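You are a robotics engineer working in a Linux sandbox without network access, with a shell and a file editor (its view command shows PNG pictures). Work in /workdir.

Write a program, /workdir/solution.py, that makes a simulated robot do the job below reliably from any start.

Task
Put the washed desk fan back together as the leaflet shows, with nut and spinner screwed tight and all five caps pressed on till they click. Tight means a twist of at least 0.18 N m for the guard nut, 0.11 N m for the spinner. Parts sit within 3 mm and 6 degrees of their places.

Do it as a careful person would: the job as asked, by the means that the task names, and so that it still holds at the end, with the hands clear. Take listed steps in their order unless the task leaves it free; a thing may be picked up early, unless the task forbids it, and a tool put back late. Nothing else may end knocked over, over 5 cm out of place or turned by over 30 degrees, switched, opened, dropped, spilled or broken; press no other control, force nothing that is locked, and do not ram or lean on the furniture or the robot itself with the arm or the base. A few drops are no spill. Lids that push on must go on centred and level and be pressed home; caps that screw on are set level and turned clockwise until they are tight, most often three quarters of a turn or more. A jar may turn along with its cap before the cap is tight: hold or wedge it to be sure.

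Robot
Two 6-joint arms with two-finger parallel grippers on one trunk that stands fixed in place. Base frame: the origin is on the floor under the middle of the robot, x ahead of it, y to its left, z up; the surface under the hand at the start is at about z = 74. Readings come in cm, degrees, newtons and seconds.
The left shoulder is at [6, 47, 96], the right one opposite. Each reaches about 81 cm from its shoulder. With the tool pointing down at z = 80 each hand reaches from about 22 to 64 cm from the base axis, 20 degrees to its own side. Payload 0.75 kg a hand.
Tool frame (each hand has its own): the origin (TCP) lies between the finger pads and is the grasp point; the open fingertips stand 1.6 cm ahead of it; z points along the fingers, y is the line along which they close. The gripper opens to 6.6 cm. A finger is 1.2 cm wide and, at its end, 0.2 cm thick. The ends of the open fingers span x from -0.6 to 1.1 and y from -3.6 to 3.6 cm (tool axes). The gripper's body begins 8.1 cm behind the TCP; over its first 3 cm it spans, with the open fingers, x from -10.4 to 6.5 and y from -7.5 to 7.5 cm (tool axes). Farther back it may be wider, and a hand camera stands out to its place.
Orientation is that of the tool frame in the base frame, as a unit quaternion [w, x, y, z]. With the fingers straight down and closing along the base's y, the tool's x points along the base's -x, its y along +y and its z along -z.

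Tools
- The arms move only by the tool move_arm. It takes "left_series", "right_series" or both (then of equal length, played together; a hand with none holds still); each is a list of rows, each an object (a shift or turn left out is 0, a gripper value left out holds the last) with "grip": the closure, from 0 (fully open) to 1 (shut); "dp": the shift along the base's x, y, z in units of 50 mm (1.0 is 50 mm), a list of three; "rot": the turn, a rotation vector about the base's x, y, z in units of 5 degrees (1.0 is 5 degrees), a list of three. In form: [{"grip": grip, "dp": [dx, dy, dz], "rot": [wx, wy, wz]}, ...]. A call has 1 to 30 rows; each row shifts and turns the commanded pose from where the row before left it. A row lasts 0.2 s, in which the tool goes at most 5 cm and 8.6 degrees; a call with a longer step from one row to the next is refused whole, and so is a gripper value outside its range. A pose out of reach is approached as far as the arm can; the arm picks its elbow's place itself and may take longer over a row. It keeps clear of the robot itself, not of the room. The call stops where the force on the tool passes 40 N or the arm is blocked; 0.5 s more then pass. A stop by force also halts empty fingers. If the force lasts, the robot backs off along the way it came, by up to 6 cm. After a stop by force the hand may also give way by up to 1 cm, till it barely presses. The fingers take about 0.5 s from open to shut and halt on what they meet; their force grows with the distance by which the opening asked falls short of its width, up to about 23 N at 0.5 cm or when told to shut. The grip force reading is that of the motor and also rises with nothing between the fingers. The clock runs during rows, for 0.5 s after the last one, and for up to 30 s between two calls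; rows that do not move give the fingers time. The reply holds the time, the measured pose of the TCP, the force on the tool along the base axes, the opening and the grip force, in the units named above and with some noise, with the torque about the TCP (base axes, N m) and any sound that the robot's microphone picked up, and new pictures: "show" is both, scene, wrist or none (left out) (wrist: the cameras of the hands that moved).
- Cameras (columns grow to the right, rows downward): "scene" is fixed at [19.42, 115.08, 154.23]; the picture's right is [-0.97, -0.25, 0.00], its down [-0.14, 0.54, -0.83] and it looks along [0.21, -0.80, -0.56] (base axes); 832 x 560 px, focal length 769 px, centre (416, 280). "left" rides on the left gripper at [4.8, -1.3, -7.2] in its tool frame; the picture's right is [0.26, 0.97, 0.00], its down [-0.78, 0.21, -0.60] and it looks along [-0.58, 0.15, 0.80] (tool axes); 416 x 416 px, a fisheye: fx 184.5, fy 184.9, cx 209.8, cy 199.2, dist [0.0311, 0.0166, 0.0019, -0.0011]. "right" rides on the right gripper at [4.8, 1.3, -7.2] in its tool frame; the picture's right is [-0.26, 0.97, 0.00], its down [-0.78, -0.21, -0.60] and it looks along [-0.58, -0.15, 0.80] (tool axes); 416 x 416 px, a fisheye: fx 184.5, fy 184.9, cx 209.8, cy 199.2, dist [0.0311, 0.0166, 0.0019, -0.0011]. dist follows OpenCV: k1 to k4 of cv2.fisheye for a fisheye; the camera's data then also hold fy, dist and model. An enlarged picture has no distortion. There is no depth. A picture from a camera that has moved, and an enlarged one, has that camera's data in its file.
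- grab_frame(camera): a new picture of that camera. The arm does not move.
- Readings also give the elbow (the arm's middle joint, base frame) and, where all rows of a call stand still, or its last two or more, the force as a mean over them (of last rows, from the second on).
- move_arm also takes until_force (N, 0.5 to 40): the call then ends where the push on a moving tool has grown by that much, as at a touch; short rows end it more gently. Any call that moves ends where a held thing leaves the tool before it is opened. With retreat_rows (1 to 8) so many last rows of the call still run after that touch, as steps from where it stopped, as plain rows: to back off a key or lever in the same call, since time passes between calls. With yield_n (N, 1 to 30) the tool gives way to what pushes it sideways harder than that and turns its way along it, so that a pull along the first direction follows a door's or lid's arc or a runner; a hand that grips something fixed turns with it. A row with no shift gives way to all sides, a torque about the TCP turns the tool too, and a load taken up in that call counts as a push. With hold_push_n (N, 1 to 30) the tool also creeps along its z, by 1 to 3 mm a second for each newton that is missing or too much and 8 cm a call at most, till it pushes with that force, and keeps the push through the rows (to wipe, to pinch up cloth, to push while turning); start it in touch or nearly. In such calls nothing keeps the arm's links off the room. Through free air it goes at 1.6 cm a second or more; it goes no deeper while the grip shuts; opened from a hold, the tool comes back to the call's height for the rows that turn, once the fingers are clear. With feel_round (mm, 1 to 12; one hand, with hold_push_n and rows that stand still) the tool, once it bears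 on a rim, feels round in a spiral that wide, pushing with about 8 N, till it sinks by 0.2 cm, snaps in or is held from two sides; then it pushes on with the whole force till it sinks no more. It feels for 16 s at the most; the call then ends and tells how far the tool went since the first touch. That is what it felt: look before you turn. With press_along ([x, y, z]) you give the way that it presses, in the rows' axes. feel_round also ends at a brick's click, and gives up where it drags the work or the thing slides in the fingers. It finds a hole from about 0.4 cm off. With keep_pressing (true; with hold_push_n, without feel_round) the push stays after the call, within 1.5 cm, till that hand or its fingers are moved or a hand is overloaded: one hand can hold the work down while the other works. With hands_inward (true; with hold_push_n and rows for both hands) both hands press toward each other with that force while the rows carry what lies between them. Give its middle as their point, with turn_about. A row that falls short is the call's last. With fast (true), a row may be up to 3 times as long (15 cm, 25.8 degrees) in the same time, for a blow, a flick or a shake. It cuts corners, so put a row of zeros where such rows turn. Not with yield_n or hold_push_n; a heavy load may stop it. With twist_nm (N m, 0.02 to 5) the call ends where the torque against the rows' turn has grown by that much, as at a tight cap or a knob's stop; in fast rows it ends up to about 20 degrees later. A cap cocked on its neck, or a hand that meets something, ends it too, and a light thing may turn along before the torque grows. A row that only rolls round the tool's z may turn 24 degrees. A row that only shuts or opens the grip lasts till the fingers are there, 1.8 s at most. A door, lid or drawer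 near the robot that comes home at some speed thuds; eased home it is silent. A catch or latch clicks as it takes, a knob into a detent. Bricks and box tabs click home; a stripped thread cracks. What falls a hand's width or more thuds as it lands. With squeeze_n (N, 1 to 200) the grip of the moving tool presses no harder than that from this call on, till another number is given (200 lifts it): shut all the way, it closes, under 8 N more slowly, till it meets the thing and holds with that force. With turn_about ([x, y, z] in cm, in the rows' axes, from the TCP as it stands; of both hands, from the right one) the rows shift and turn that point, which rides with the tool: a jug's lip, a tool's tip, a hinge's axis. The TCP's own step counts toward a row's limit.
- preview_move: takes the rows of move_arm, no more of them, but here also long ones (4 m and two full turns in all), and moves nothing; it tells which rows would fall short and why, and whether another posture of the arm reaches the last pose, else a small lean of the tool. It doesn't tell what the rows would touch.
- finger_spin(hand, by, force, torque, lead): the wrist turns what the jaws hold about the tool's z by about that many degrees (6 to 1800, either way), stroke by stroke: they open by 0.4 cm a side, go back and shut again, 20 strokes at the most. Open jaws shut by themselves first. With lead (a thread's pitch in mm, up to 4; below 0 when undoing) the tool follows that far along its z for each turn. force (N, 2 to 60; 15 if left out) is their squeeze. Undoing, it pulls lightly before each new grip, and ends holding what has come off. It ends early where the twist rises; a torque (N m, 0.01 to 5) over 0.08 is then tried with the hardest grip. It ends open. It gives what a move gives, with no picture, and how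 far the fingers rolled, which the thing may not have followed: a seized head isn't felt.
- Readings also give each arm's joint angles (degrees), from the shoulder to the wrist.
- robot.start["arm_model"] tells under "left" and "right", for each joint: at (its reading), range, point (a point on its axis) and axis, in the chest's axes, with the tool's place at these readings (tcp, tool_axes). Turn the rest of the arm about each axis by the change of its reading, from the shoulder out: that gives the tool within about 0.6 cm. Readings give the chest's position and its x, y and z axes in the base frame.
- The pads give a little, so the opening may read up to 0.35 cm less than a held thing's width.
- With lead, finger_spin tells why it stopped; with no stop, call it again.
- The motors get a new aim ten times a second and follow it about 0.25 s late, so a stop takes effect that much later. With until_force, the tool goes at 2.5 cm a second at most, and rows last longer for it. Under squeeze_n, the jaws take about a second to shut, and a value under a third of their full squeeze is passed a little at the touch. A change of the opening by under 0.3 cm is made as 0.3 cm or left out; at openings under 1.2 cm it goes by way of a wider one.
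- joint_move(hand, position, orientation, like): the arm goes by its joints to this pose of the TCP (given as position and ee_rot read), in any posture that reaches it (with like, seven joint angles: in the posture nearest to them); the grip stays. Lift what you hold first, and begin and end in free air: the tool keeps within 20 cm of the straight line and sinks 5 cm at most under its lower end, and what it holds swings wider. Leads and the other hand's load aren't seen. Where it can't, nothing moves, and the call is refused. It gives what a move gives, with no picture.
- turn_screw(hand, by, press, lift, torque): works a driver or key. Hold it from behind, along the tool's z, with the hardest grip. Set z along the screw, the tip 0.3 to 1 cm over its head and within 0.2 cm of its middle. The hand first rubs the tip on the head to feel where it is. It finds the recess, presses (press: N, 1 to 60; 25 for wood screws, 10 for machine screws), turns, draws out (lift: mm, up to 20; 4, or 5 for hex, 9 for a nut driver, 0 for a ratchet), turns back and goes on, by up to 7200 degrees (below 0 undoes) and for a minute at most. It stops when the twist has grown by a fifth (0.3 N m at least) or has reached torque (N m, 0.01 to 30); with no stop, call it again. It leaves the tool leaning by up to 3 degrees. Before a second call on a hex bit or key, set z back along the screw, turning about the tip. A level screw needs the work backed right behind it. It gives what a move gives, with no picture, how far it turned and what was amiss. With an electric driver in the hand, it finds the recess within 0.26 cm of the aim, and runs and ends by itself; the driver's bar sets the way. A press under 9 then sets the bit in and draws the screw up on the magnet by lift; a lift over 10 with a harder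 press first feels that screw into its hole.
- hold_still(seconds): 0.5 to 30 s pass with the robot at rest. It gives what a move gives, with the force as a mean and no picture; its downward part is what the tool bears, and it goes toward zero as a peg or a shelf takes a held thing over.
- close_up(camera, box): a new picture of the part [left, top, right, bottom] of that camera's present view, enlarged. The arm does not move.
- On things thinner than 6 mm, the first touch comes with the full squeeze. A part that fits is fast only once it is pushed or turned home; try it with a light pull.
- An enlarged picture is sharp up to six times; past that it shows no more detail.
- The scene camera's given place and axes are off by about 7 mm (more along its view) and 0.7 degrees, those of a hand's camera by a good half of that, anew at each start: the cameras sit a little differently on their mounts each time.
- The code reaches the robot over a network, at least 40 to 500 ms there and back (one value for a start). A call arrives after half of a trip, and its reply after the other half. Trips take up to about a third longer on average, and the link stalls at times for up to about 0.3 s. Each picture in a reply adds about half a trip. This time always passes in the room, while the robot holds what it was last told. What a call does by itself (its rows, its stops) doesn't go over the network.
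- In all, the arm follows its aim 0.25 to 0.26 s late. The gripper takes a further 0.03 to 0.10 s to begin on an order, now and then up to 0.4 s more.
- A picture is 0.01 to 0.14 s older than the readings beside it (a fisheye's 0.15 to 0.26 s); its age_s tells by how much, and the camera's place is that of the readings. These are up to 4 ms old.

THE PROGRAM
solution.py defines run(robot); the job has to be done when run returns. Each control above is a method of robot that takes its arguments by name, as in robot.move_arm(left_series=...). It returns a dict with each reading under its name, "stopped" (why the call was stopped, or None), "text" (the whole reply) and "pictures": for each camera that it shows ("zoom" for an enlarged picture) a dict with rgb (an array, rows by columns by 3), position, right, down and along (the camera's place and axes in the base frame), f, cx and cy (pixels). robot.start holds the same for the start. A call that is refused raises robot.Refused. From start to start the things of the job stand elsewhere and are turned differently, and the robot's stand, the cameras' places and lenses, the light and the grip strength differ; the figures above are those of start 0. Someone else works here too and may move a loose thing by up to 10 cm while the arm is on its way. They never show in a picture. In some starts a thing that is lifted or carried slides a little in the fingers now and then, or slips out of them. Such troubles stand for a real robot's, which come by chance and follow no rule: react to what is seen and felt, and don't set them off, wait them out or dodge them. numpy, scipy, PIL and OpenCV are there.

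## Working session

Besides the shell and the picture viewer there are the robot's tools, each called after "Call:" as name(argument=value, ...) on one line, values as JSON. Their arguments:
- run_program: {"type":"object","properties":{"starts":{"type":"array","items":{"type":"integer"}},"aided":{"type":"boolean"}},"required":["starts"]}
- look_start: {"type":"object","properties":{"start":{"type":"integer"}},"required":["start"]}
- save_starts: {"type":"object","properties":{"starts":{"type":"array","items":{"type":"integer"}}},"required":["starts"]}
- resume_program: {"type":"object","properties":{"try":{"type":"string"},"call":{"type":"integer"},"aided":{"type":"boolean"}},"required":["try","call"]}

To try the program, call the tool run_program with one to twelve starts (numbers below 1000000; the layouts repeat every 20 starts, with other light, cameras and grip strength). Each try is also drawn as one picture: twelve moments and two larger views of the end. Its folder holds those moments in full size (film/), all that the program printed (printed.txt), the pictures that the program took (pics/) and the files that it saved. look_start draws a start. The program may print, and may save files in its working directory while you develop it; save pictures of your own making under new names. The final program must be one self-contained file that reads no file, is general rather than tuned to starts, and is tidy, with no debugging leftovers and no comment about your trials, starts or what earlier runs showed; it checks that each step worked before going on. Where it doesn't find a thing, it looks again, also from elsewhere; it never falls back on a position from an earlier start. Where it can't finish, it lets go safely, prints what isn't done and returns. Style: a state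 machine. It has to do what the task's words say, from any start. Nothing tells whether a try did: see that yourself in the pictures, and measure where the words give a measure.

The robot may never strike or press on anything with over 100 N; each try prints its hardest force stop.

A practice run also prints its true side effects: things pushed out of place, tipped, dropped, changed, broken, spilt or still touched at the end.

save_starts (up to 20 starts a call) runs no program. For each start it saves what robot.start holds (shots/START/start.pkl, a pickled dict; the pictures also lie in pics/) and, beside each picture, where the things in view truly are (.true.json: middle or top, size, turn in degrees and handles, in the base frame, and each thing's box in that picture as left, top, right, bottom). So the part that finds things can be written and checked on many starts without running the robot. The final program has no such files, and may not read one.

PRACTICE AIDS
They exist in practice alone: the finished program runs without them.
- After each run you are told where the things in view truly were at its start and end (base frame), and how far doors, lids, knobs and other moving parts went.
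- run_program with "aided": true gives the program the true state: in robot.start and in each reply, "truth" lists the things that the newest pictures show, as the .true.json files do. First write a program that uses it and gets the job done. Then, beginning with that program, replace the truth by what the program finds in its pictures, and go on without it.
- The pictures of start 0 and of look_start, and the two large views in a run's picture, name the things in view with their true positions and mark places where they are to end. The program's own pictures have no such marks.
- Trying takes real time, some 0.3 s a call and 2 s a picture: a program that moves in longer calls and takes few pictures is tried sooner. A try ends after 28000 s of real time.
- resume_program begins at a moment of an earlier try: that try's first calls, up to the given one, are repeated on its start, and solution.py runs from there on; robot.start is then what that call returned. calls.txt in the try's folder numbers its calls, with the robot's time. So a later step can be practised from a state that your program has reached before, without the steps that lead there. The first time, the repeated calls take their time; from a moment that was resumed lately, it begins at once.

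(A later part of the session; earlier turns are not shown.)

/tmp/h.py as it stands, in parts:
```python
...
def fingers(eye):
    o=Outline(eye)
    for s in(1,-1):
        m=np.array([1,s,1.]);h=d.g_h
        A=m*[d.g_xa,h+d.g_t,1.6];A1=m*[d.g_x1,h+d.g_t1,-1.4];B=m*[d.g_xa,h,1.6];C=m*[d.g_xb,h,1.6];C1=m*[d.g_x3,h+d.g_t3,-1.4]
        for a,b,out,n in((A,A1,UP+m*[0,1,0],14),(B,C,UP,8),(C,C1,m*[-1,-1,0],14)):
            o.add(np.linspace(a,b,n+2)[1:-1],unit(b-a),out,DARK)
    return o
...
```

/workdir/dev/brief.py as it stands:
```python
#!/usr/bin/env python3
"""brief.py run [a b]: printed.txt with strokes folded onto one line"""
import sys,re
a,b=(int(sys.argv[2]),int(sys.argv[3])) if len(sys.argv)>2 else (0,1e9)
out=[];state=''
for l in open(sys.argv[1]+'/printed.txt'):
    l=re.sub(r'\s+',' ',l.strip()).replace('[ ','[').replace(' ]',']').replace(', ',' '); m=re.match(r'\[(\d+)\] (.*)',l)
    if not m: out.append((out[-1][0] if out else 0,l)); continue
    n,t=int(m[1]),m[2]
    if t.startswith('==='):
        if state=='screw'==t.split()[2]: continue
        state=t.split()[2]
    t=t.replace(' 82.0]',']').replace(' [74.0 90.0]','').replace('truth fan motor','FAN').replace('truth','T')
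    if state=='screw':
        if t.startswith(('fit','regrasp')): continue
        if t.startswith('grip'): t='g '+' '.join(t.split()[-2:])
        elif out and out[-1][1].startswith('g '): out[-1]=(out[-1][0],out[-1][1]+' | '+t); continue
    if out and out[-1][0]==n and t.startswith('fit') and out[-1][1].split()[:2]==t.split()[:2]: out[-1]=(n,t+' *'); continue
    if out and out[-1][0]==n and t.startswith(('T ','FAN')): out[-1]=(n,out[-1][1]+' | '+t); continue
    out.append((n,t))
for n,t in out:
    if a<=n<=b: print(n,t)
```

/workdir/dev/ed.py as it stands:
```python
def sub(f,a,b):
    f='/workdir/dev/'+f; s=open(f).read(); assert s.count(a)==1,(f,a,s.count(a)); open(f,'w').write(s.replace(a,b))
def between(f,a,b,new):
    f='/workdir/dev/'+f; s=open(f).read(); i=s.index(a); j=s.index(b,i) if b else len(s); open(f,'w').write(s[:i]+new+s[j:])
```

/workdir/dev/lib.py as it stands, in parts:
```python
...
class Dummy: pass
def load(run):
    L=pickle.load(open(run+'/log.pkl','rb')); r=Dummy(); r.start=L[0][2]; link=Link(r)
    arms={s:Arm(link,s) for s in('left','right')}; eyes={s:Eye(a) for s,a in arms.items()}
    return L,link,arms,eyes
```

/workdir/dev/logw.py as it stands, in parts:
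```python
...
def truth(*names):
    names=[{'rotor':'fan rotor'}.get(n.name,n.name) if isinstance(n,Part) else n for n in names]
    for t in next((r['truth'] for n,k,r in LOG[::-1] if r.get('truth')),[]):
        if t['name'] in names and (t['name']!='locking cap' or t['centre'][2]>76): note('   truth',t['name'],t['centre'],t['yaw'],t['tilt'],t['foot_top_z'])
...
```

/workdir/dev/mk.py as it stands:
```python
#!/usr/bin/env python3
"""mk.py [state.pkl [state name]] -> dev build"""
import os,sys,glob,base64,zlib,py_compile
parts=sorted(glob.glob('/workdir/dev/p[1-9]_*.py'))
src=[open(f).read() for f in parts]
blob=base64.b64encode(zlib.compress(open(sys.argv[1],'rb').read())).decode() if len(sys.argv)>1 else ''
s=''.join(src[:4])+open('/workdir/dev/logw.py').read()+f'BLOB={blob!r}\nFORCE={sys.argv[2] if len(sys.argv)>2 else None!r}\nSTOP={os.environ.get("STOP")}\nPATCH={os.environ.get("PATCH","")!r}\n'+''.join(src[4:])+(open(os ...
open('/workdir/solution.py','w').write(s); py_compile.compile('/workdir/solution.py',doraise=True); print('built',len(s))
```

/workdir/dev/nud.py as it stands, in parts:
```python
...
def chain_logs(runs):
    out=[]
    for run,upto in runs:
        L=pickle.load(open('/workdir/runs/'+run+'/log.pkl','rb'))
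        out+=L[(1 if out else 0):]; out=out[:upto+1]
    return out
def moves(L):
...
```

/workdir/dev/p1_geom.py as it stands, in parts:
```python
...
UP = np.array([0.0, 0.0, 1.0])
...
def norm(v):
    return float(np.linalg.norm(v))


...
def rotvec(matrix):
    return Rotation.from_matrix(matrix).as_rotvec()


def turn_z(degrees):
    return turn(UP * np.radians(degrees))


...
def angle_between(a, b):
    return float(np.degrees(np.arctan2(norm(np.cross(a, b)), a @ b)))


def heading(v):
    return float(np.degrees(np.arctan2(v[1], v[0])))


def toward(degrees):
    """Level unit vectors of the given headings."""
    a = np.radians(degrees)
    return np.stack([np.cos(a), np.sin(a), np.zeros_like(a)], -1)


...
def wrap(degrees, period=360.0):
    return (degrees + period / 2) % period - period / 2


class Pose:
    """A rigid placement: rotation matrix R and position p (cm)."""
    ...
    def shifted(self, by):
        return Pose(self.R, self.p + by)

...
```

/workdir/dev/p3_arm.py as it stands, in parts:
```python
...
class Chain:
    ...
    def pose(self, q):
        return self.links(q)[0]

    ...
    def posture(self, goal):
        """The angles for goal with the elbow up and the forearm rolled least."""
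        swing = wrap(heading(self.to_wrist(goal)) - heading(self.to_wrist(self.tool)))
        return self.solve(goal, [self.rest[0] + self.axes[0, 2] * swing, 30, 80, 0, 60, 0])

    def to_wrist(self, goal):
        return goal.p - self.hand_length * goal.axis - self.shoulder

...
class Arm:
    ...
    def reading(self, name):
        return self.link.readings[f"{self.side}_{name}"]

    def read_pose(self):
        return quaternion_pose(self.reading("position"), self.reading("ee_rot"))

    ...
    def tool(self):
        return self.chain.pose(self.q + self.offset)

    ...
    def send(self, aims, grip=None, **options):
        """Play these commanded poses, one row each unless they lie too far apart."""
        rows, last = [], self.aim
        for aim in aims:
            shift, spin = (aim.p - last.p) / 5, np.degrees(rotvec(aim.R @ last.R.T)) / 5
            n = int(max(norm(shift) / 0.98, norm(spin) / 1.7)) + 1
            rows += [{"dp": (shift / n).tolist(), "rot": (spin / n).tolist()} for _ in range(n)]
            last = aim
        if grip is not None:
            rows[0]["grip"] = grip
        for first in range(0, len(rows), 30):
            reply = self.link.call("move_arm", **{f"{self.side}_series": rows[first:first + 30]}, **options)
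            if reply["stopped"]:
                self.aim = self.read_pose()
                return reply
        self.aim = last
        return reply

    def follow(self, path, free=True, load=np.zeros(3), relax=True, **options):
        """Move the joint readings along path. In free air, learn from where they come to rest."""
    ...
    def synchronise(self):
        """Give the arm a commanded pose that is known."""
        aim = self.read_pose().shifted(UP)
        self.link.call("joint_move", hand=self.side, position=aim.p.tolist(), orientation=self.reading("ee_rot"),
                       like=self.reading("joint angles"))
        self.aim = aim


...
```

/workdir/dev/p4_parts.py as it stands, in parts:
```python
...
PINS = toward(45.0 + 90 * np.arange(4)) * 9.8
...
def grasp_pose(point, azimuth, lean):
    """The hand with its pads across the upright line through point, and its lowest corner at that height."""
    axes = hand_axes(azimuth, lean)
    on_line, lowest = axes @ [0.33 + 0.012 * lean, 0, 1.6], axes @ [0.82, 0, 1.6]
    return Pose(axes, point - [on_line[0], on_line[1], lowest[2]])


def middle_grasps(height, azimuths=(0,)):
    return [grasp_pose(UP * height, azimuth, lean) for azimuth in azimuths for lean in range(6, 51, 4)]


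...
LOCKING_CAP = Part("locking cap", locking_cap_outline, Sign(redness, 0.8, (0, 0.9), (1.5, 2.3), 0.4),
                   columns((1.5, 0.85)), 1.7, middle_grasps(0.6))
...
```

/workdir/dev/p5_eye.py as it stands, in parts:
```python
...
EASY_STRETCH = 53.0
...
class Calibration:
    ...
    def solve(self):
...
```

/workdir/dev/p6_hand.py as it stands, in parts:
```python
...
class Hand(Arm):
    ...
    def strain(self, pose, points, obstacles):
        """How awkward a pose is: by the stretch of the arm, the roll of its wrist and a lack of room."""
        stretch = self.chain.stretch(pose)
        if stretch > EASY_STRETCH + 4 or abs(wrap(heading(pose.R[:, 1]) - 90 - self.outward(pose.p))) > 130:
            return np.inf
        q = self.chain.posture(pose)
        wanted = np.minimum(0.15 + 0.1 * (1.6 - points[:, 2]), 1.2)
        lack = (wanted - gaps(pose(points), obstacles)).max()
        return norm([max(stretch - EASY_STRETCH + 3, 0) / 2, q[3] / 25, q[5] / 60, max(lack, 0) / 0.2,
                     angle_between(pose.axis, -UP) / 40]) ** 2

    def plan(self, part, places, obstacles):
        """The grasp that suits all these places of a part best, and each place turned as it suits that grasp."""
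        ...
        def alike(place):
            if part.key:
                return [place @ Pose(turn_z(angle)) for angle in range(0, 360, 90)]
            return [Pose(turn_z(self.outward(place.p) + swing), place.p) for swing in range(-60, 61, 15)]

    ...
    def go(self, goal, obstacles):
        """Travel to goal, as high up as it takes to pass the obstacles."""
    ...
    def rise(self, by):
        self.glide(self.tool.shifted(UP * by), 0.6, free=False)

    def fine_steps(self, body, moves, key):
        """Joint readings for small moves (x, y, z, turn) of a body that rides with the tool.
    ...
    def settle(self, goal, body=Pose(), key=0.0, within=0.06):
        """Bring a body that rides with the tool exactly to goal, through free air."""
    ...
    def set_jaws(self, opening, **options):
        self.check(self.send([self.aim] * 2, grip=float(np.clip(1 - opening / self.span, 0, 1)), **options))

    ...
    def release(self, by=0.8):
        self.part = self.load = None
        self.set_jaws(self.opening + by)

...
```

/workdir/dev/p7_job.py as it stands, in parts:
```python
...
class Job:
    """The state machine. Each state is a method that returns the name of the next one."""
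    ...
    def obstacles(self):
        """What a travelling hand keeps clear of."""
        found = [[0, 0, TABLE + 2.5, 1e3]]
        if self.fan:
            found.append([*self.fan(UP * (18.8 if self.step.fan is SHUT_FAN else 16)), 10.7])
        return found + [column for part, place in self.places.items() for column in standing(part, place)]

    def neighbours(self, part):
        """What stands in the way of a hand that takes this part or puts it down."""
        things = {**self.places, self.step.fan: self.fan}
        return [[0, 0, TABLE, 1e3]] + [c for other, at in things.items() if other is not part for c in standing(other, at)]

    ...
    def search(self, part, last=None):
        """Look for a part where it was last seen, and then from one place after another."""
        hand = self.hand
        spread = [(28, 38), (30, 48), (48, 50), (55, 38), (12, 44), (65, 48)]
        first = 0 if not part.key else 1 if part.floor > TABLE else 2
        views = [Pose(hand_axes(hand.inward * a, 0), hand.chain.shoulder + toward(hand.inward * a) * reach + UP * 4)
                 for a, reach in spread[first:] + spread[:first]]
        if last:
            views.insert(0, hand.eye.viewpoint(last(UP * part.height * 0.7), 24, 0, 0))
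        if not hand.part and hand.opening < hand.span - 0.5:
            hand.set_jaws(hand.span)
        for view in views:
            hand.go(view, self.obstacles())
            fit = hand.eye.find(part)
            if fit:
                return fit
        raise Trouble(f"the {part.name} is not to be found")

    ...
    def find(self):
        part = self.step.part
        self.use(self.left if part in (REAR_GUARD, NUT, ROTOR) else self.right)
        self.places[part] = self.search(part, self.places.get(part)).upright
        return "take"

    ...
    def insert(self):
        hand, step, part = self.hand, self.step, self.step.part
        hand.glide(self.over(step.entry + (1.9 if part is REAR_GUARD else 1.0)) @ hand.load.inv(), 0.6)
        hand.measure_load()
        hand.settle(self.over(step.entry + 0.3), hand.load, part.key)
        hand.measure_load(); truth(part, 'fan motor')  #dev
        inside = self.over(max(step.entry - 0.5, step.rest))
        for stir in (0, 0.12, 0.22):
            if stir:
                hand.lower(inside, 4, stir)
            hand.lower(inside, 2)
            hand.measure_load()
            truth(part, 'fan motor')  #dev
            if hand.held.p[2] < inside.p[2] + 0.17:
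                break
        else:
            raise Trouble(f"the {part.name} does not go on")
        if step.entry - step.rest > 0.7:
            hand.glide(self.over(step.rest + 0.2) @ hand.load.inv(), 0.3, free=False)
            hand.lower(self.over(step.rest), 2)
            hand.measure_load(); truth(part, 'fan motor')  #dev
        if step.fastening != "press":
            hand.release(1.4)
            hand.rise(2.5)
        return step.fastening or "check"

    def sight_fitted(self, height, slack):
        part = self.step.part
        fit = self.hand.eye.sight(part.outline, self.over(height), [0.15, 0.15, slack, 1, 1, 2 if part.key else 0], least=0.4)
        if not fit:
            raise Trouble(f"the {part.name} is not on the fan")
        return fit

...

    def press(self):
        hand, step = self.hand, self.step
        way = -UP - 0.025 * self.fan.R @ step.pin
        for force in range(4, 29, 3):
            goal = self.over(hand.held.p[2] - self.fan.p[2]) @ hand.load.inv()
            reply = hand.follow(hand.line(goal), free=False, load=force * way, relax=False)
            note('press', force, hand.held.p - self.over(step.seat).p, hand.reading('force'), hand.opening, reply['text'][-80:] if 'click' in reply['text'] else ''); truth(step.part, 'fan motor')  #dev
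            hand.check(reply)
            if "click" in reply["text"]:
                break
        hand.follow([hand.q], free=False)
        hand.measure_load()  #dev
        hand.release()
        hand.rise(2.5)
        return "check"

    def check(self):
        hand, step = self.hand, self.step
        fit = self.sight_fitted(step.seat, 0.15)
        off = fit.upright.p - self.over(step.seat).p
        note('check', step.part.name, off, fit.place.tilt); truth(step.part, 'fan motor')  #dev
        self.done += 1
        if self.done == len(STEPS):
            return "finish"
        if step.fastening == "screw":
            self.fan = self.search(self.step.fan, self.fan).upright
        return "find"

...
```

```bash
cd /workdir; python3 dev/brief.py runs/018_start25 | head -90 | cut -c1-210
```

```text
485 === state exp 3 t 948.7
487 fit spinner 0.91 131 [35.77 -0.17 88.89] d [-0.24 0.52 -0.01] tilt 0.12 yaw 57.95
488 settle [-0.07 0.13 -0. 0.47] 0.21
489 settle [-0.02 -0.03 0.06 0.91] 0.57
490 grip spinner 2.64 11.9
494 twist [0.19 0.12 0.09 0.03]
494 stroke 12 14.94 0.11 [0.05 0.1 0.02] 2.72 | FAN [35.7 -0.2] 153.0 0 | T fan rotor [35.4 -0.8 87.5] -125.0 0 [86.1 88.9] | T spinner [35.7 -0.2 89.7] -68.0 0 [88.9 90.5]
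498 twist [0.06 0.1 0.08 0.01]
498 stroke 12 14.94 0.06 [0.13 0.07 -0.03] 2.68 | FAN [35.8 -0.2] 153.0 0 | T fan rotor [35.4 -0.8 87.5] -126.0 0 [86.1 88.9] | T spinner [35.8 -0.2 89.7] -68.0 0 [88.9 90.5]
502 twist [-0.07 -0.02 -0.02 -0.01]
502 stroke 12 14.94 -0.03 [0.05 -0.02 -0.04] 2.72 | FAN [35.8 -0.2] 153.0 0 | T fan rotor [35.4 -0.8 87.5] -126.0 0 [86.1 88.9] | T spinner [35.8 -0.2 89.7] -68.0 0 [88.9 90.5]
505 fit spinner 0.91 132 [35.84 -0.19 88.84] d [0.07 -0.03 -0.05] tilt 0.1 yaw 57.95
506 grip spinner 2.68 15.3
510 twist [0.13 0.02 0.01 -0.04]
510 stroke 16 14.89 0.03 [-0.03 -0.14 -0.] 2.72 | FAN [35.8 -0.3] 152.0 0 | T fan rotor [35.4 -0.9 87.5] -126.0 0 [86.1 88.9] | T spinner [35.8 -0.3 89.7] -69.0 0 [88.9 90.5]
514 twist [0.09 0.19 0.17 0.16]
514 stroke 16 14.89 0.15 [-0.05 -0.16 0.] 2.64 | FAN [35.8 -0.3] 152.0 0 | T fan rotor [35.4 -0.9 87.5] -126.0 0 [86.1 88.9] | T spinner [35.8 -0.3 89.7] -69.0 0 [88.9 90.5]
518 twist [0.02 0.04 -0.01 -0.]
518 stroke 16 14.89 0.01 [-0.22 -0.17 -0.03] 2.72 | FAN [35.8 -0.3] 152.0 0 | T fan rotor [35.4 -0.9 87.5] -127.0 0 [86.1 88.9] | T spinner [35.8 -0.3 89.7] -69.0 0 [88.9 90.5]
521 fit spinner 0.93 132 [35.82 -0.25 88.86] d [-0.01 -0.06 0.02] tilt 0.11 yaw 57.95
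522 grip spinner 2.68 20.9
526 twist [0.2 0.24 0.13 0.05]
526 stroke 200 14.91 0.15 [-0.02 -0.13 0.] 2.68 | FAN [35.7 -0.4] 151.0 0 | T fan rotor [35.4 -1.0 87.5] -128.0 0 [86.1 88.9] | T spinner [35.7 -0.4 89.7] -71.0 0 [88.9 90.5]
530 twist [0.19 0.09 0.08 0.16]
530 stroke 200 14.91 0.13 [-0.08 -0.21 0.01] 2.64 | FAN [35.7 -0.4] 150.0 0 | T fan rotor [35.3 -0.9 87.5] -128.0 0 [86.1 88.9] | T spinner [35.7 -0.4 89.7] -71.0 0 [88.9 90.5]
534 twist [0.06 0.01 0.06 0.03]
534 stroke 200 14.91 0.04 [-0.06 -0.16 -0.01] 2.68 | FAN [35.7 -0.4] 150.0 0 | T fan rotor [35.3 -0.9 87.5] -128.0 0 [86.1 88.9] | T spinner [35.7 -0.4 89.7] -71.0 0 [88.9 90.5]
537 fit spinner 0.92 131 [35.78 -0.31 88.86] d [-0.05 -0.06 0.] tilt 0.14 yaw 57.95
538 grip spinner 2.68 20.5
542 twist [0.21 0.14 0.12 0.12]
542 stroke 200 14.91 0.15 [-0.05 -0.12 0.01] 2.68 | FAN [35.7 -0.4] 149.0 0 | T fan rotor [35.4 -1.0 87.5] -129.0 0 [86.1 88.9] | T spinner [35.7 -0.4 89.7] -72.0 0 [88.9 90.5]
546 twist [0.12 0.04 0.09 0.1]
546 stroke 200 14.91 0.09 [0.06 -0.09 0.01] 2.64 | FAN [35.7 -0.5] 148.0 0 | T fan rotor [35.3 -1.1 87.5] -130.0 0 [86.1 88.9] | T spinner [35.7 -0.5 89.7] -74.0 0 [88.9 90.5]
550 twist [0.09 0.06 0.08 0.08]
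550 stroke 200 14.91 0.08 [0.1 -0.17 -0.03] 2.72 | FAN [35.7 -0.5] 147.0 0 | T fan rotor [35.3 -1.1 87.5] -131.0 0 [86.1 88.9] | T spinner [35.7 -0.5 89.7] -74.0 0 [88.9 90.5]
553 === state check 3 t 1047.0
554 fit spinner 0.99 131 [35.74 -0.55 88.84] d [-0.04 -0.24 0.04] tilt 0.25 yaw 57.95
554 check spinner [-0.04 -0.24 0.04] 0.25 | FAN [35.7 -0.5] 147.0 0 | T spinner [35.7 -0.5 89.7] -74.0 0 [88.9 90.5]
558 fit outline 0.82 939 [35.63 -0.46 73.91] d [0. -0. 0.] tilt 0.21 yaw 57.12 *
558 === state find 4 t 1053.5
561 fit front_guard 0.87 1580 [56.12 -25.12 74.36] d [0. 0. -0.] tilt 0.14 yaw 0.68 *
561 === state take 4 t 1061.5
561 plan front guard lean 22.0 strain [0.6 0.42] stretch [47.43 50.32] [array([-10. 33. 22.]) array([5. 53. -14.])]
565 fit front_guard 0.76 1500 [56.12 -25.19 74.36] d [0.01 -0.06 0.01] tilt 0.14 yaw 0.68
566 settle [-0.06 -0.03 -0.05 0.13] 0.24
567 grip front guard 3.08 21.4
570 fit front_guard 0.68 1135 [56.09 -25.31 77.35] d [0. 0. -0.] tilt 0.23 yaw 0.49 *
570 === state carry 4 t 1080.0
575 fit outline 0.57 962 [35.66 -0.43 73.91] d [-0. -0. -0.] tilt 0.28 yaw 57.14 *
577 fit outline 0.57 961 [35.68 -0.42 73.91] d [-0. -0. 0.] tilt 0.16 yaw 57.13 *
579 fit front_guard 0.68 1136 [35.59 -0.29 91.35] d [-0. 0. -0.] tilt 0.13 yaw 57.2 * | FAN [35.7 -0.5] 147.0 0
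579 === state insert 4 t 1090.1
582 fit front_guard 0.67 1135 [35.74 -0.3 89.98] d [-0. 0. 0.] tilt 0.25 yaw 56.92 *
583 settle [-0.04 -0.05 -0.2 -0.23] 0.2
584 settle [0.02 0.06 0.1 0.18] 0.56
585 settle [-0.09 -0.16 0.03 0.2] 0.49
586 settle [-0. 0.02 0.18 -0.27] 0.29
589 fit front_guard 0.66 1135 [35.7 -0.37 89.17] d [-0. -0. 0.] tilt 0.53 yaw 57.06 * | FAN [35.7 -0.5] 147.0 0 | T front guard [35.7 -0.4 91.6] -33.0 1 [89.1 94.1]
590 lower 0.0 [0.08 0.12 0.26 0.23] [-0.3 -0.9 3.3]
592 fit front_guard 0.66 1138 [35.76 -0.33 88.67] d [-0. 0. -0.] tilt 1.25 yaw 57.33 * | FAN [35.7 -0.5] 147.0 0 | T front guard [35.7 -0.3 91.1] -33.0 1 [88.5 93.7]
593 lower 0.12 [-0.14 -0.17 -0.35 0.11] [7.3 12.9 0.7]
594 lower 0.0 [-0.11 -0.18 -0.39 0.11] [-1.8 -2.9 -5.7]
596 fit front_guard 0.69 1138 [35.64 -0.53 88.02] d [-0. 0. 0.] tilt 1.63 yaw 57.07 * | FAN [35.7 -0.5] 147.0 0 | T front guard [35.6 -0.5 90.5] -33.0 2 [87.8 93.2]
598 lower 0.0 [-0.04 -0. -0.01 -0.08] [-4.5 -9.3 -1.3]
600 fit front_guard 0.68 1138 [35.65 -0.4 87.5] d [-0. 0. -0.] tilt 0.28 yaw 57.08 * | FAN [35.7 -0.5] 147.0 0 | T front guard [35.7 -0.4 90.0] -33.0 0 [87.6 92.3]
602 === state check 4 t 1126.5
604 fit front_guard 0.72 1434 [35.7 -0.4 87.51] d [-0.01 0. -0.] tilt 0.23 yaw 57.01
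604 check front guard [-0.01 0. -0.] 0.23 | FAN [35.7 -0.5] 147.0 0 | T front guard [35.7 -0.4 89.9] -33.0 0 [87.6 92.3]
604 === state find 5 t 1126.5
608 fit locking_cap 0.95 150 [42.07 -26.81 74.38] d [-0. -0. 0.02] tilt 0.1 yaw -0.0 *
608 === state take 5 t 1133.1
608 plan locking cap lean 34.0 strain [0.72 4.08] stretch [30. 52.77] [array([0. -10. -0.]) array([16. 41. -27.])]
611 fit locking_cap 0.92 150 [42.13 -26.88 74.39] d [0.06 -0.08 0.01] tilt 0.08 yaw 29.24
612 settle [0.18 0.04 0.17 -0.44] 0.57
613 settle [0.1 -0.35 -0.15 -0.74] 1.41
614 settle [0.22 -0.33 0.12 3.09] 1.23
615 settle [0.25 -0.26 0.26 7.95] 1.01
617 grip locking cap 1.64 21.1
619 fit locking_cap 0.75 109 [42.46 -27.5 77.59] d [0.25 -0.38 0.09] tilt 3.3 yaw 29.77
619 === state carry 5 t 1154.6
621 ! move_arm stopped in row 4 (right hand): the force on the tool passed its limit at 40 N (the readings are from after the stop); the commanded pose is now the measured one []
621 Traceback (most recent call last):
621 File "solution.py" line 1590 in run
621 state = getattr(job state)()
621 File "solution.py" line 1467 in carry
621 hand.go(hover.shifted(aside.get(step.part 0)) self.obstacles())
621 ~~~~~~~^^^^^^^^^^^^^^^^^^^^^^^^^^^^^^^^^^^^^^^^^^^^^^^^^^^^^^^^^^
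621 File "solution.py" line 1211 in go
621 self.travel(over)
621 ~~~~~~~~~~~^^^^^^
```

View /workdir/runs/018_start25/film.png

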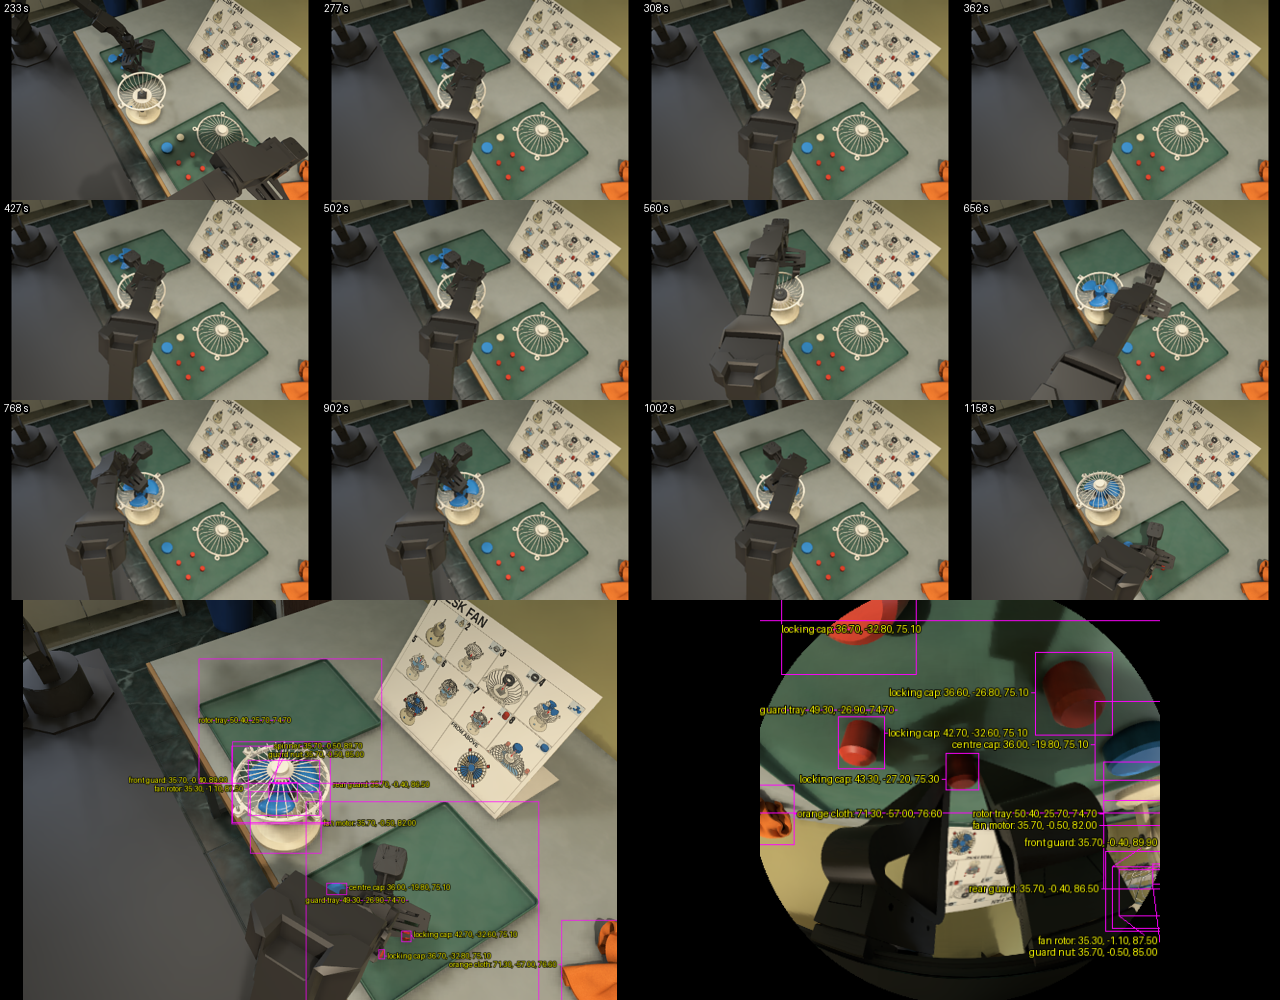

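```bash
cd /workdir && cat > /tmp/a.py <<'E'
exec(open('/workdir/dev/nud.py').read().split("if __name__")[0])
L=chain_logs([('014_start25',54),('015_start25',133),('017_start25',485),('018_start25',999)])
for i,a,q0,q1,aims,k in moves(L):
    if i>=609:
        q=q0;c=[]
        for x in aims: q=a.chain.solve(x,q); c.append(q)
        print(i,'q',q1.round(1),'cmd',c[-1].round(1),'z',a.chain.pose(q1).p[2].round(1),aims[-1].p[2].round(1),L[i][2]['time_s'])
        if i>=620:
            for x,y in list(zip(c,aims))[:9]: print('     ',x.round(1),y.p)
print(L[621][2]['text']); print(a.chain.limits)
E
OMP_NUM_THREADS=1 python3 /tmp/a.py; grep calib runs/014_start25/printed.txt | tail -1
```

```text
609 q [28.5  4.8 95.5 -0.9 79.4  0.3] cmd [28.1  4.1 95.  -0.6 79.1  0. ] z 100.1 100.8 1135.7
610 q [ 29.9  17.5 132.2   6.1  -4.4  -6. ] cmd [ 29.3  17.3 131.7  -0.4  -4.5  -0. ] z 80.5 81.0 1141.6
612 q [ 29.7  24.3 131.7   2.5 -10.4  -2.2] cmd [ 29.   24.1 131.2  -1.1 -10.9   0.8] z 77.0 77.5 1144.6
613 q [ 29.6  24.7 131.7   6.3  -9.9  -5.8] cmd [ 29.2  24.1 131.2   1.8 -10.2  -2. ] z 76.7 77.3 1146.2
614 q [ 29.5  24.3 131.6   5.7  -9.8  -8.5] cmd [ 29.   23.6 131.2   2.4 -10.   -5.6] z 76.9 77.6 1147.7
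615 q [ 29.4  24.  131.6   4.5  -9.7 -11.4] cmd [ 28.9  23.4 131.1   1.2  -9.7  -8.3] z 77.1 77.7 1149.3
616 q [ 29.4  24.3 131.7   2.3  -9.5 -13.2] cmd [ 28.9  24.  131.1  -0.1  -9.8 -11.3] z 76.9 77.3 1150.9
617 q [ 29.4  24.3 131.7   2.9  -9.6 -13.6] cmd [ 28.9  24.  131.1  -0.1  -9.8 -11.3] z 76.9 77.3 1152.1
618 q [ 29.2  18.2 132.   12.5  -4.  -24.3] cmd [ 28.6  17.8 131.4   2.8  -4.2 -15. ] z 80.0 80.7 1154.6
620 q [ 28.7  15.2 131.9  20.1  -1.2 -33.6] cmd [ 28.6  -7.8 119.2  -3.4  33.   -9.8] z 81.7 99.4 1156.3
      [ 28.6  17.8 131.4   2.8  -4.2 -15. ] [ 42.64 -27.06  80.65]
      [ 28.4  17.2 131.2   7.1  -4.  -20.6] [ 42.91 -27.18  81.08]
      [ 28.1  14.5 131.1   0.5  -1.3 -14.4] [ 42.97 -27.25  82.58]
      [ 28.3  12.  130.7  -3.6   1.8 -10.3] [ 42.88 -27.15  84.  ]
      [ 28.5   9.6 130.3  -7.1   4.5  -6.1] [ 42.85 -27.17  85.4 ]
      [ 28.6   7.3 129.8  -6.7   7.3  -6.4] [ 42.83 -27.22  86.8 ]
      [ 28.7   5.1 129.1  -5.9  10.2  -7.2] [ 42.81 -27.27  88.21]
      [ 28.7   3.1 128.3  -5.2  13.1  -7.9] [ 42.79 -27.32  89.61]
      [ 28.7   1.1 127.3  -4.7  16.   -8.4] [ 42.77 -27.37  91.01]
621 q [ 28.5  26.1 131.2   0.5 -13.2 -14.6] cmd [ 60.   30.1  65.9  12.1  49.3 -33.5] z 76.5 99.7 1158.1
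      [ 28.6  -7.8 119.2  -3.4  33.   -9.8] [ 42.65 -27.71  99.4 ]
      [ 28.5  -3.9 123.8  -3.5  24.6 -10.3] [ 42.73 -27.59  95.14]
      [ 28.4   1.3 127.2  -3.7  16.1 -10.6] [ 42.82 -27.46  90.89]
      [ 28.3   7.6 129.6  -4.3   7.6 -10.7] [ 42.9  -27.33  86.63]
      [ 28.1  14.9 130.6   1.2  -0.7 -16.9] [ 42.99 -27.2   82.38]
      [ 28.5  15.2 130.1   0.2  -0.3 -16. ] [ 43.07 -26.88  82.38]
      [ 29.4  15.6 128.6   1.6   0.8 -17.4] [ 43.33 -26.    82.64]
      [ 30.6  16.1 126.2   8.7   2.7 -24.7] [ 43.7  -24.55  83.08]
      [ 32.1  16.9 122.9  13.4   5.2 -29.8] [ 44.11 -22.57  83.71]
time_s: 1158.1
left_position: [37.94, 47.1, 102.13]
left_ee_rot: [0.002, 0.034, 0.999, -0.002]
left_force: [-0.1, -0.3, 0.4]
left_wrist_torque: [0.0, 0.0, 0.01]
left_opening: 4.84
left_finger_force: 0.0
left_joint angles: [-0.3, -7.1, 0.0, 105.6, 0.2, 81.3, -4.3]
left_elbow: [8.2, 47.01, 126.5]
right_position: [42.78, -27.06, 76.45]
right_ee_rot: [0.306, -0.345, 0.886, 0.038]
right_force: [6.9, 3.2, -6.6]
right_wrist_torque: [0.08, -0.22, 0.09]
right_opening: 1.6
right_finger_force: 20.8
right_joint angles: [28.5, 26.1, 0.0, 131.2, 0.5, -13.2, -14.6]
right_elbow: [22.31, -38.1, 120.29]
right joints allow a turn about the tool's z of: [190.0, -160.0]
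chest position: [-0.01, -0.0, 96.0]
chest axes: [[1.0, 0.0, 0.0], [0.0, 1.0, -0.0001], [0.0, 0.0001, 1.0]]
stops so far: 1, the hardest at 40 N
stopped in row 4 (right hand): the force on the tool passed its limit at 40 N (the readings are from after the stop); the commanded pose is now the measured one
[[-175. -104.    2. -175. -105. -175.]
 [ 175.   70.  178.  175.  126.  175.]]
[54] calib [ 0.08  0.04 -0.09 -0.15  0.2   3.88  0.06 -0.11 -0.04] [-0.39  0.03 -0.11  0.94  0.34 -0.8  -0.06  0.67 -0.01] [array([ 56.11, -25.17,  74.35,   0.64]), array([47.68,  0.94, 73.86, 83.72]), array([57.89, 23.19, 74.4 , -0.44])] res [0.51 0.44 0.56 0.33 0.3  0.4 ]
```

```bash
cd /workdir && cat > /tmp/a.py <<'E'
import pickle,glob
L=pickle.load(open('/workdir/runs/018_start25/log.pkl','rb'))
for i in (610,618,620):
    r=L[i-485][2]; print(i,r['stopped'],[k for k in r if not k.startswith(('left','right'))],r['text'].split('\n')[19:])
print(L[620-485][2]['right_position'],L[620-485][2]['right_ee_rot'])
import collections
c=collections.Counter()
for f in ['018_start25','017_start25','014_start25','016_start25']:
    L=pickle.load(open(f'/workdir/runs/{f}/log.pkl','rb'))
    for n,k,r in L:
        for l in r.get('text','').split('\n'):
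            if not l.startswith(('left_','right_','time_s','chest','left joints','right joints')): c[(n,l[:60])]+=1
print(c.most_common(12))
E
python3 /tmp/a.py
```

```text
610 None ['stopped', 'text', 'time_s', 'chest position', 'chest axes', 'truth', 'pictures'] ['chest axes: [[1.0, 0.0, 0.0], [0.0, 1.0, 0.0], [0.0, 0.0, 1.0]]']
618 None ['stopped', 'text', 'time_s', 'chest position', 'chest axes', 'truth', 'pictures'] ['chest axes: [[1.0, 0.0, 0.0], [0.0, 1.0, 0.0], [0.0, 0.0, 1.0]]']
620 None ['stopped', 'text', 'time_s', 'chest position', 'chest axes', 'truth', 'pictures'] ['chest position: [-0.01, -0.0, 96.0]', 'chest axes: [[1.0, 0.0, 0.0], [0.0, 1.0, 0.0], [0.0, 0.0, 1.0]]']
[42.12, -27.41, 81.65] [0.291, -0.343, 0.893, 0.035]
[(('grab_frame', 'taken'), 51), (('close_up', '5.93 times; it has an f, cx and cy of its own'), 49), (('close_up', '5.92 times; it has an f, cx and cy of its own'), 18), (('close_up', '0.53 times; it has an f, cx and cy of its own'), 12), (('close_up', '5.91 times; it has an f, cx and cy of its own'), 8), (('close_up', '3.28 times; it has an f, cx and cy of its own'), 8), (('close_up', '3.29 times; it has an f, cx and cy of its own'), 6), (('close_up', '3.30 times; it has an f, cx and cy of its own'), 4), (('close_up', '4.18 times; it has an f, cx and cy of its own'), 4), (('close_up', '5.90 times; it has an f, cx and cy of its own'), 4), (('close_up', '3.25 times; it has an f, cx and cy of its own'), 3), (('close_up', '3.27 times; it has an f, cx and cy of its own'), 3)]
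```

```bash
cd /workdir && cat > /tmp/a.py <<'E'
import pickle,glob
L=pickle.load(open('/workdir/runs/018_start25/log.pkl','rb'))
for i in (620,):
    r=L[i-485][2]; print(r['text'].split('\n')[9:], [k for k in r if k.startswith('right')])
import collections,re
c=collections.Counter()
for f in ['018_start25','017_start25','014_start25','016_start25','009_start6']:
    L=pickle.load(open(f'/workdir/runs/{f}/log.pkl','rb'))
    for n,k,r in L:
        for l in r.get('text','').split('\n'):
            if n not in('close_up','start') and not l.startswith(('left_','right_','time_s','chest','left joints','right joints')): c[(n,re.sub(r'[\d.-]+','#',l[:200]))]+=1
print(c.most_common(12))
E
python3 /tmp/a.py
```

```text
['right_position: [42.12, -27.41, 81.65]', 'right_ee_rot: [0.291, -0.343, 0.893, 0.035]', 'right_force: [0.2, 2.9, -8.5]', 'right_wrist_torque: [0.01, -0.35, 0.02]', 'right_opening: 1.64', 'right_finger_force: 21.2', 'right_joint angles: [28.7, 15.2, 0.0, 131.9, 20.1, -1.2, -33.6]', 'right_elbow: [17.91, -40.5, 123.42]', "right hand out of reach, approached as far as the arm can: row 3 (row 3: the arm can't take that pose from this posture; short by 1.1 cm and 0.0 degrees)", "right joints allow a turn about the tool's z of: [330.0, -200.0]", 'chest position: [-0.01, -0.0, 96.0]', 'chest axes: [[1.0, 0.0, 0.0], [0.0, 1.0, 0.0], [0.0, 0.0, 1.0]]'] ['right_position', 'right_ee_rot', 'right_force', 'right_wrist_torque', 'right_opening', 'right_finger_force', 'right_joint angles', 'right_elbow', 'right hand out of reach, approached as far as the arm can', "right joints allow a turn about the tool's z of"]
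[(('grab_frame', 'taken'), 51), (('move_arm', 'stops so far: #, the hardest at # N'), 26), (('move_arm', 'stopped in row # (left hand): the force on the tool passed its limit at # N (the readings are from after the stop); the commanded pose is now the measured one'), 3), (('move_arm', "right hand out of reach, approached as far as the arm can: row # (row #: the arm can't take that pose from this posture; short by # cm and # degrees)"), 1), (('move_arm', 'stopped in row # (right hand): the force on the tool passed its limit at # N (the readings are from after the stop); the commanded pose is now the measured one'), 1)]
```

```bash
cd /workdir && cat > /tmp/a.py <<'E'
exec(open('/workdir/dev/nud.py').read().split("if __name__")[0])
L=chain_logs([('014_start25',54),('015_start25',133),('017_start25',485),('018_start25',609)])
R={'left':[],'right':[]}
for i,a,q0,q1,aims,k in moves(L):
    c=a.chain.solve(aims[-1],q1); t=a.chain.pose(q1)
    R[a.side].append(np.r_[i,q1-c,t.p-aims[-1].p,np.degrees(rotvec(t.R@aims[-1].R.T))])
for s in R:
    X=np.array(R[s]); print(s)
    for j in range(0,len(X),16): print(X[j:j+16].mean(0))
E
OMP_NUM_THREADS=1 python3 /tmp/a.py
```

```text
left
[45.31 -0.04  1.02  0.64 -0.13  0.02  0.11 -0.18  0.24 -1.37  1.08  1.19  0.09]
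[76.12 -0.1   0.81  1.23  0.01 -0.29  0.03 -0.38  0.41 -1.43  1.09  1.26  0.19]
[105.25   0.03   0.67   1.12  -0.04  -0.21   0.24  -0.38   0.42  -1.16   1.22   1.01   0.21]
[131.     0.02   0.77   1.09  -0.07  -0.06   0.19  -0.47   0.45  -1.27   1.27   1.25   0.14]
[258.38   0.15   0.96   0.77  -0.25  -0.04   0.44  -0.37   0.22  -1.25   1.15   1.12   0.16]
[325.73   0.25   1.04   0.86  -0.25  -0.08   0.39  -0.35   0.22  -1.51   1.51   0.93   0.06]
right
[68.19  0.    1.04  0.58 -0.06  0.02  0.03 -0.23 -0.19 -1.29 -1.    1.21 -0.01]
[168.25  -0.04   0.15   0.8    0.    -0.35  -0.23  -0.15  -0.28  -0.59  -0.59   0.35   0.18]
[188.25  -0.1    0.21   0.6   -0.07  -0.15  -0.18  -0.07  -0.31  -0.55  -0.65   0.31   0.08]
[208.25  -0.13   0.17   0.51   0.04  -0.    -0.37  -0.07  -0.31  -0.48  -0.67   0.4    0.19]
[228.25  -0.16   0.07   0.68  -0.02  -0.27  -0.27  -0.02  -0.32  -0.46  -0.54   0.28   0.1 ]
[248.25  -0.23   0.09   0.61   0.03  -0.11  -0.15   0.01  -0.36  -0.44  -0.51   0.37  -0.07]
[269.    -0.12   0.02   0.75  -0.21  -0.24  -0.18  -0.03  -0.35  -0.43  -0.65   0.17   0.13]
[318.62  -0.03   0.92   0.43  -0.22   0.13  -0.15  -0.24  -0.32  -1.02  -1.18   0.96   0.23]
[361.38  -0.06   0.44   0.55  -0.25  -0.02   0.18  -0.03  -0.29  -0.76  -0.91   0.4   -0.16]
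[381.75  -0.18  -0.14   0.73  -0.22  -0.15   0.1    0.04  -0.36  -0.3   -0.51   0.16  -0.2 ]
[401.5   -0.16   0.03   0.82  -0.14  -0.16   0.05  -0.02  -0.38  -0.51  -0.68   0.31  -0.24]
[421.25  -0.12  -0.06   0.59  -0.19   0.03   0.02  -0.01  -0.34  -0.31  -0.64   0.2   -0.16]
[441.06  -0.1    0.07   0.71  -0.19  -0.04   0.16  -0.06  -0.35  -0.5   -0.74   0.37  -0.2 ]
[460.75   0.    -0.09   0.78  -0.24  -0.13   0.18  -0.12  -0.31  -0.39  -0.65   0.22  -0.17]
[480.75   0.05   0.2    0.66  -0.31  -0.11   0.12  -0.14  -0.27  -0.6   -0.86   0.28  -0.04]
[513.     0.04   0.47   0.67  -0.25   0.07  -0.1   -0.15  -0.34  -0.87  -1.23   0.37   0.13]
[553.44   0.09   0.64   0.82  -0.33  -0.1    0.14  -0.31  -0.27  -1.1   -1.12   0.79  -0.01]
[587.25   0.32   0.97   0.65  -0.54   0.2    0.78  -0.33  -0.2   -1.39  -1.6    0.9   -0.27]
[606.67   0.38   0.8    0.62  -0.38   0.22   0.44  -0.31  -0.06  -1.    -1.25   1.06   0.03]
```

```bash
cd /workdir/dev && python3 - <<'E'
from ed import *
sub('p3_arm.py','''        """The angles for goal with the elbow up and the forearm rolled least."""
        swing = wrap(heading(self.to_wrist(goal)) - heading(self.to_wrist(self.tool)))
        return self.solve(goal, [self.rest[0] + self.axes[0, 2] * swing, 30, 80, 0, 60, 0])
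''','''        """The angles for goal with the elbow up and the wrist bent forward."""
        swing = wrap(heading(self.to_wrist(goal)) - heading(self.to_wrist(self.tool)))
        q = self.solve(goal, [self.rest[0] + self.axes[0, 2] * swing, 30, 80, 0, 60, 0])
        return q if q[4] > 0 else np.r_[q[:3], wrap(q[3] + 180), -q[4], wrap(q[5] + 180)]
''')
sub('p3_arm.py','''            if reply["stopped"]:
                self.aim = self.read_pose()''','''            if "out of reach" in reply["text"]:
                reply = {**reply, "stopped": "fell short"}
            if reply["stopped"]:
                self.aim = self.read_pose()''')
sub('p6_hand.py','''        """How awkward a pose is: by the stretch of the arm, the roll of its wrist and a lack of room."""''','''        """How awkward a pose is: by the stretch of the arm, a rolled or straight wrist and a lack of room."""''')
sub('p6_hand.py','''        return norm([max(stretch - EASY_STRETCH + 3, 0) / 2, q[3] / 25, q[5] / 60, max(lack, 0) / 0.2,
                     angle_between(pose.axis, -UP) / 40]) ** 2''','''        return norm([max(stretch - EASY_STRETCH + 3, 0) / 2, q[3] / 35, max(25 - q[4], 0) / 3, q[5] / 70,
                     max(lack, 0) / 0.2, angle_between(pose.axis, -UP) / 40]) ** 2''')
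sub('p6_hand.py','range(-60, 61, 15)','range(-90, 91, 15)')
sub('p4_parts.py','range(6, 51, 4)','range(6, 47, 4)')
sub('p7_job.py','''            hand.go(view, self.obstacles())
            fit = hand.eye.find(part)''','''            hand.go(view, self.obstacles())
            hand.synchronise()
            fit = hand.eye.find(part)''')
E
cat > /tmp/plan.py <<'E'
exec(open('/workdir/dev/lib.py').read())
def note(*a): print(*[round(float(x),2) if isinstance(x,(float,np.floating)) else x for x in a])
r=Dummy(); r.start=pickle.load(open('/workdir/shots/0/start.pkl','rb'))
job=Job(r); h=job.right; job.done=5
for DR in (55.7,61.5):
  job.fan=Pose(turn_z(58),h.chain.shoulder*[1,1,0]+toward(58)*DR+UP*74)
  for d in (25,33,42):
    for pin in PINS[[0,2]]:
        t=time.time(); print(DR,d,end=' ')
        h.plan(LOCKING_CAP,[Pose(p=h.chain.shoulder*[1,1,0]+toward(25)*d+UP*74.36),job.fan@Pose(p=pin+UP*14)],job.neighbours(LOCKING_CAP))
print(time.time()-t)
E
OMP_NUM_THREADS=1 python3 /tmp/plan.py
```

```text
55.7 25    plan locking cap lean 34.0 strain [7.18 4.43] stretch [27.63 53.17] [array([-45.,  46., 154.]), array([ 15.,  41., -27.])]
55.7 25    plan locking cap lean 6.0 strain [2.21 0.08] stretch [24.59 49.53] [array([-15.,  23.,  93.]), array([  2.,  65., -16.])]
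55.7 33    plan locking cap lean 34.0 strain [6.33 4.43] stretch [35.03 53.17] [array([-42.,  51., 142.]), array([ 15.,  41., -27.])]
55.7 33    plan locking cap lean 6.0 strain [0.02 0.08] stretch [31.15 49.53] [array([-0., 25., -0.]), array([  2.,  65., -16.])]
55.7 42    plan locking cap lean 34.0 strain [5.46 4.43] stretch [43.62 53.17] [array([-39.,  59., 131.]), array([ 15.,  41., -27.])]
55.7 42    plan locking cap lean 6.0 strain [0.02 0.08] stretch [40.15 49.53] [array([-0., 36., -0.]), array([  2.,  65., -16.])]
61.5 25    plan locking cap lean 42.0 strain [ 8.09 16.07] stretch [28.91 55.73] [array([-47.,  53., 159.]), array([-0., 34., -0.])]
61.5 25    plan locking cap lean 18.0 strain [4.79 0.33] stretch [25.75 50.66] [array([-34.,  32., 134.]), array([-0., 54., -0.])]
61.5 33    plan locking cap lean 42.0 strain [ 7.37 16.07] stretch [36.05 55.73] [array([-47.,  58., 148.]), array([-0., 34., -0.])]
61.5 33    plan locking cap lean 18.0 strain [3.6  0.33] stretch [30.4  50.66] [array([-38.,  28., 104.]), array([-0., 54., -0.])]
61.5 42    plan locking cap lean 42.0 strain [ 6.52 16.07] stretch [44.44 55.73] [array([-44.,  65., 136.]), array([-0., 34., -0.])]
61.5 42    plan locking cap lean 14.0 strain [0.35 1.38] stretch [37.45 52.11] [array([-10.,  25.,  25.]), array([-0., 60., -0.])]
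1.175159215927124
```

```bash
cd /workdir/dev && python3 - <<'E'
from ed import *
between('p7_job.py','    def press(self):','    def check(self):','''    def press(self):
        """Press a cap home with the tips of the shut fingers."""
        hand, step, part = self.hand, self.step, self.step.part
        place = self.sight_fitted(step.rest, 0.15).upright
        tips = grasp_pose(place(UP * part.height), hand.azimuth, angle_between(hand.tool.axis, -UP))
        tips = tips.shifted(place(UP * part.height) - tips([0.82, 0, 1.6]))
        hand.set_jaws(0)
        hand.settle(tips.shifted(UP * 0.2), within=0.1)
        way = -UP - 0.015 * self.fan.R @ step.pin
        for force in range(4, 37, 4):
            miss = hand.miss(tips, Pose()) * [1, 1, force == 4, 0]
            reply = hand.follow(hand.fine_steps(Pose(), [miss] * 3, 0), free=False, load=force * way, relax=False)
            note('press', force, hand.tool.p - tips.p, hand.reading('force'), hand.opening); truth(step.part, 'fan motor')  #dev
            hand.check(reply)
            if "click" in reply["text"]:
                break
        hand.follow([hand.q], free=False)
        hand.rise(1.5)
        hand.set_jaws(part.width + 1.5)
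        return "check"

''')
sub('p7_job.py','''        if step.fastening != "press":
            hand.release(1.4)
            hand.rise(2.5)
''','''        hand.release(1.4)
        hand.rise(2.5)
''')
E
./mk.py ../runs/018_start25/state_604_find.pkl
```

```text
built 78186
```

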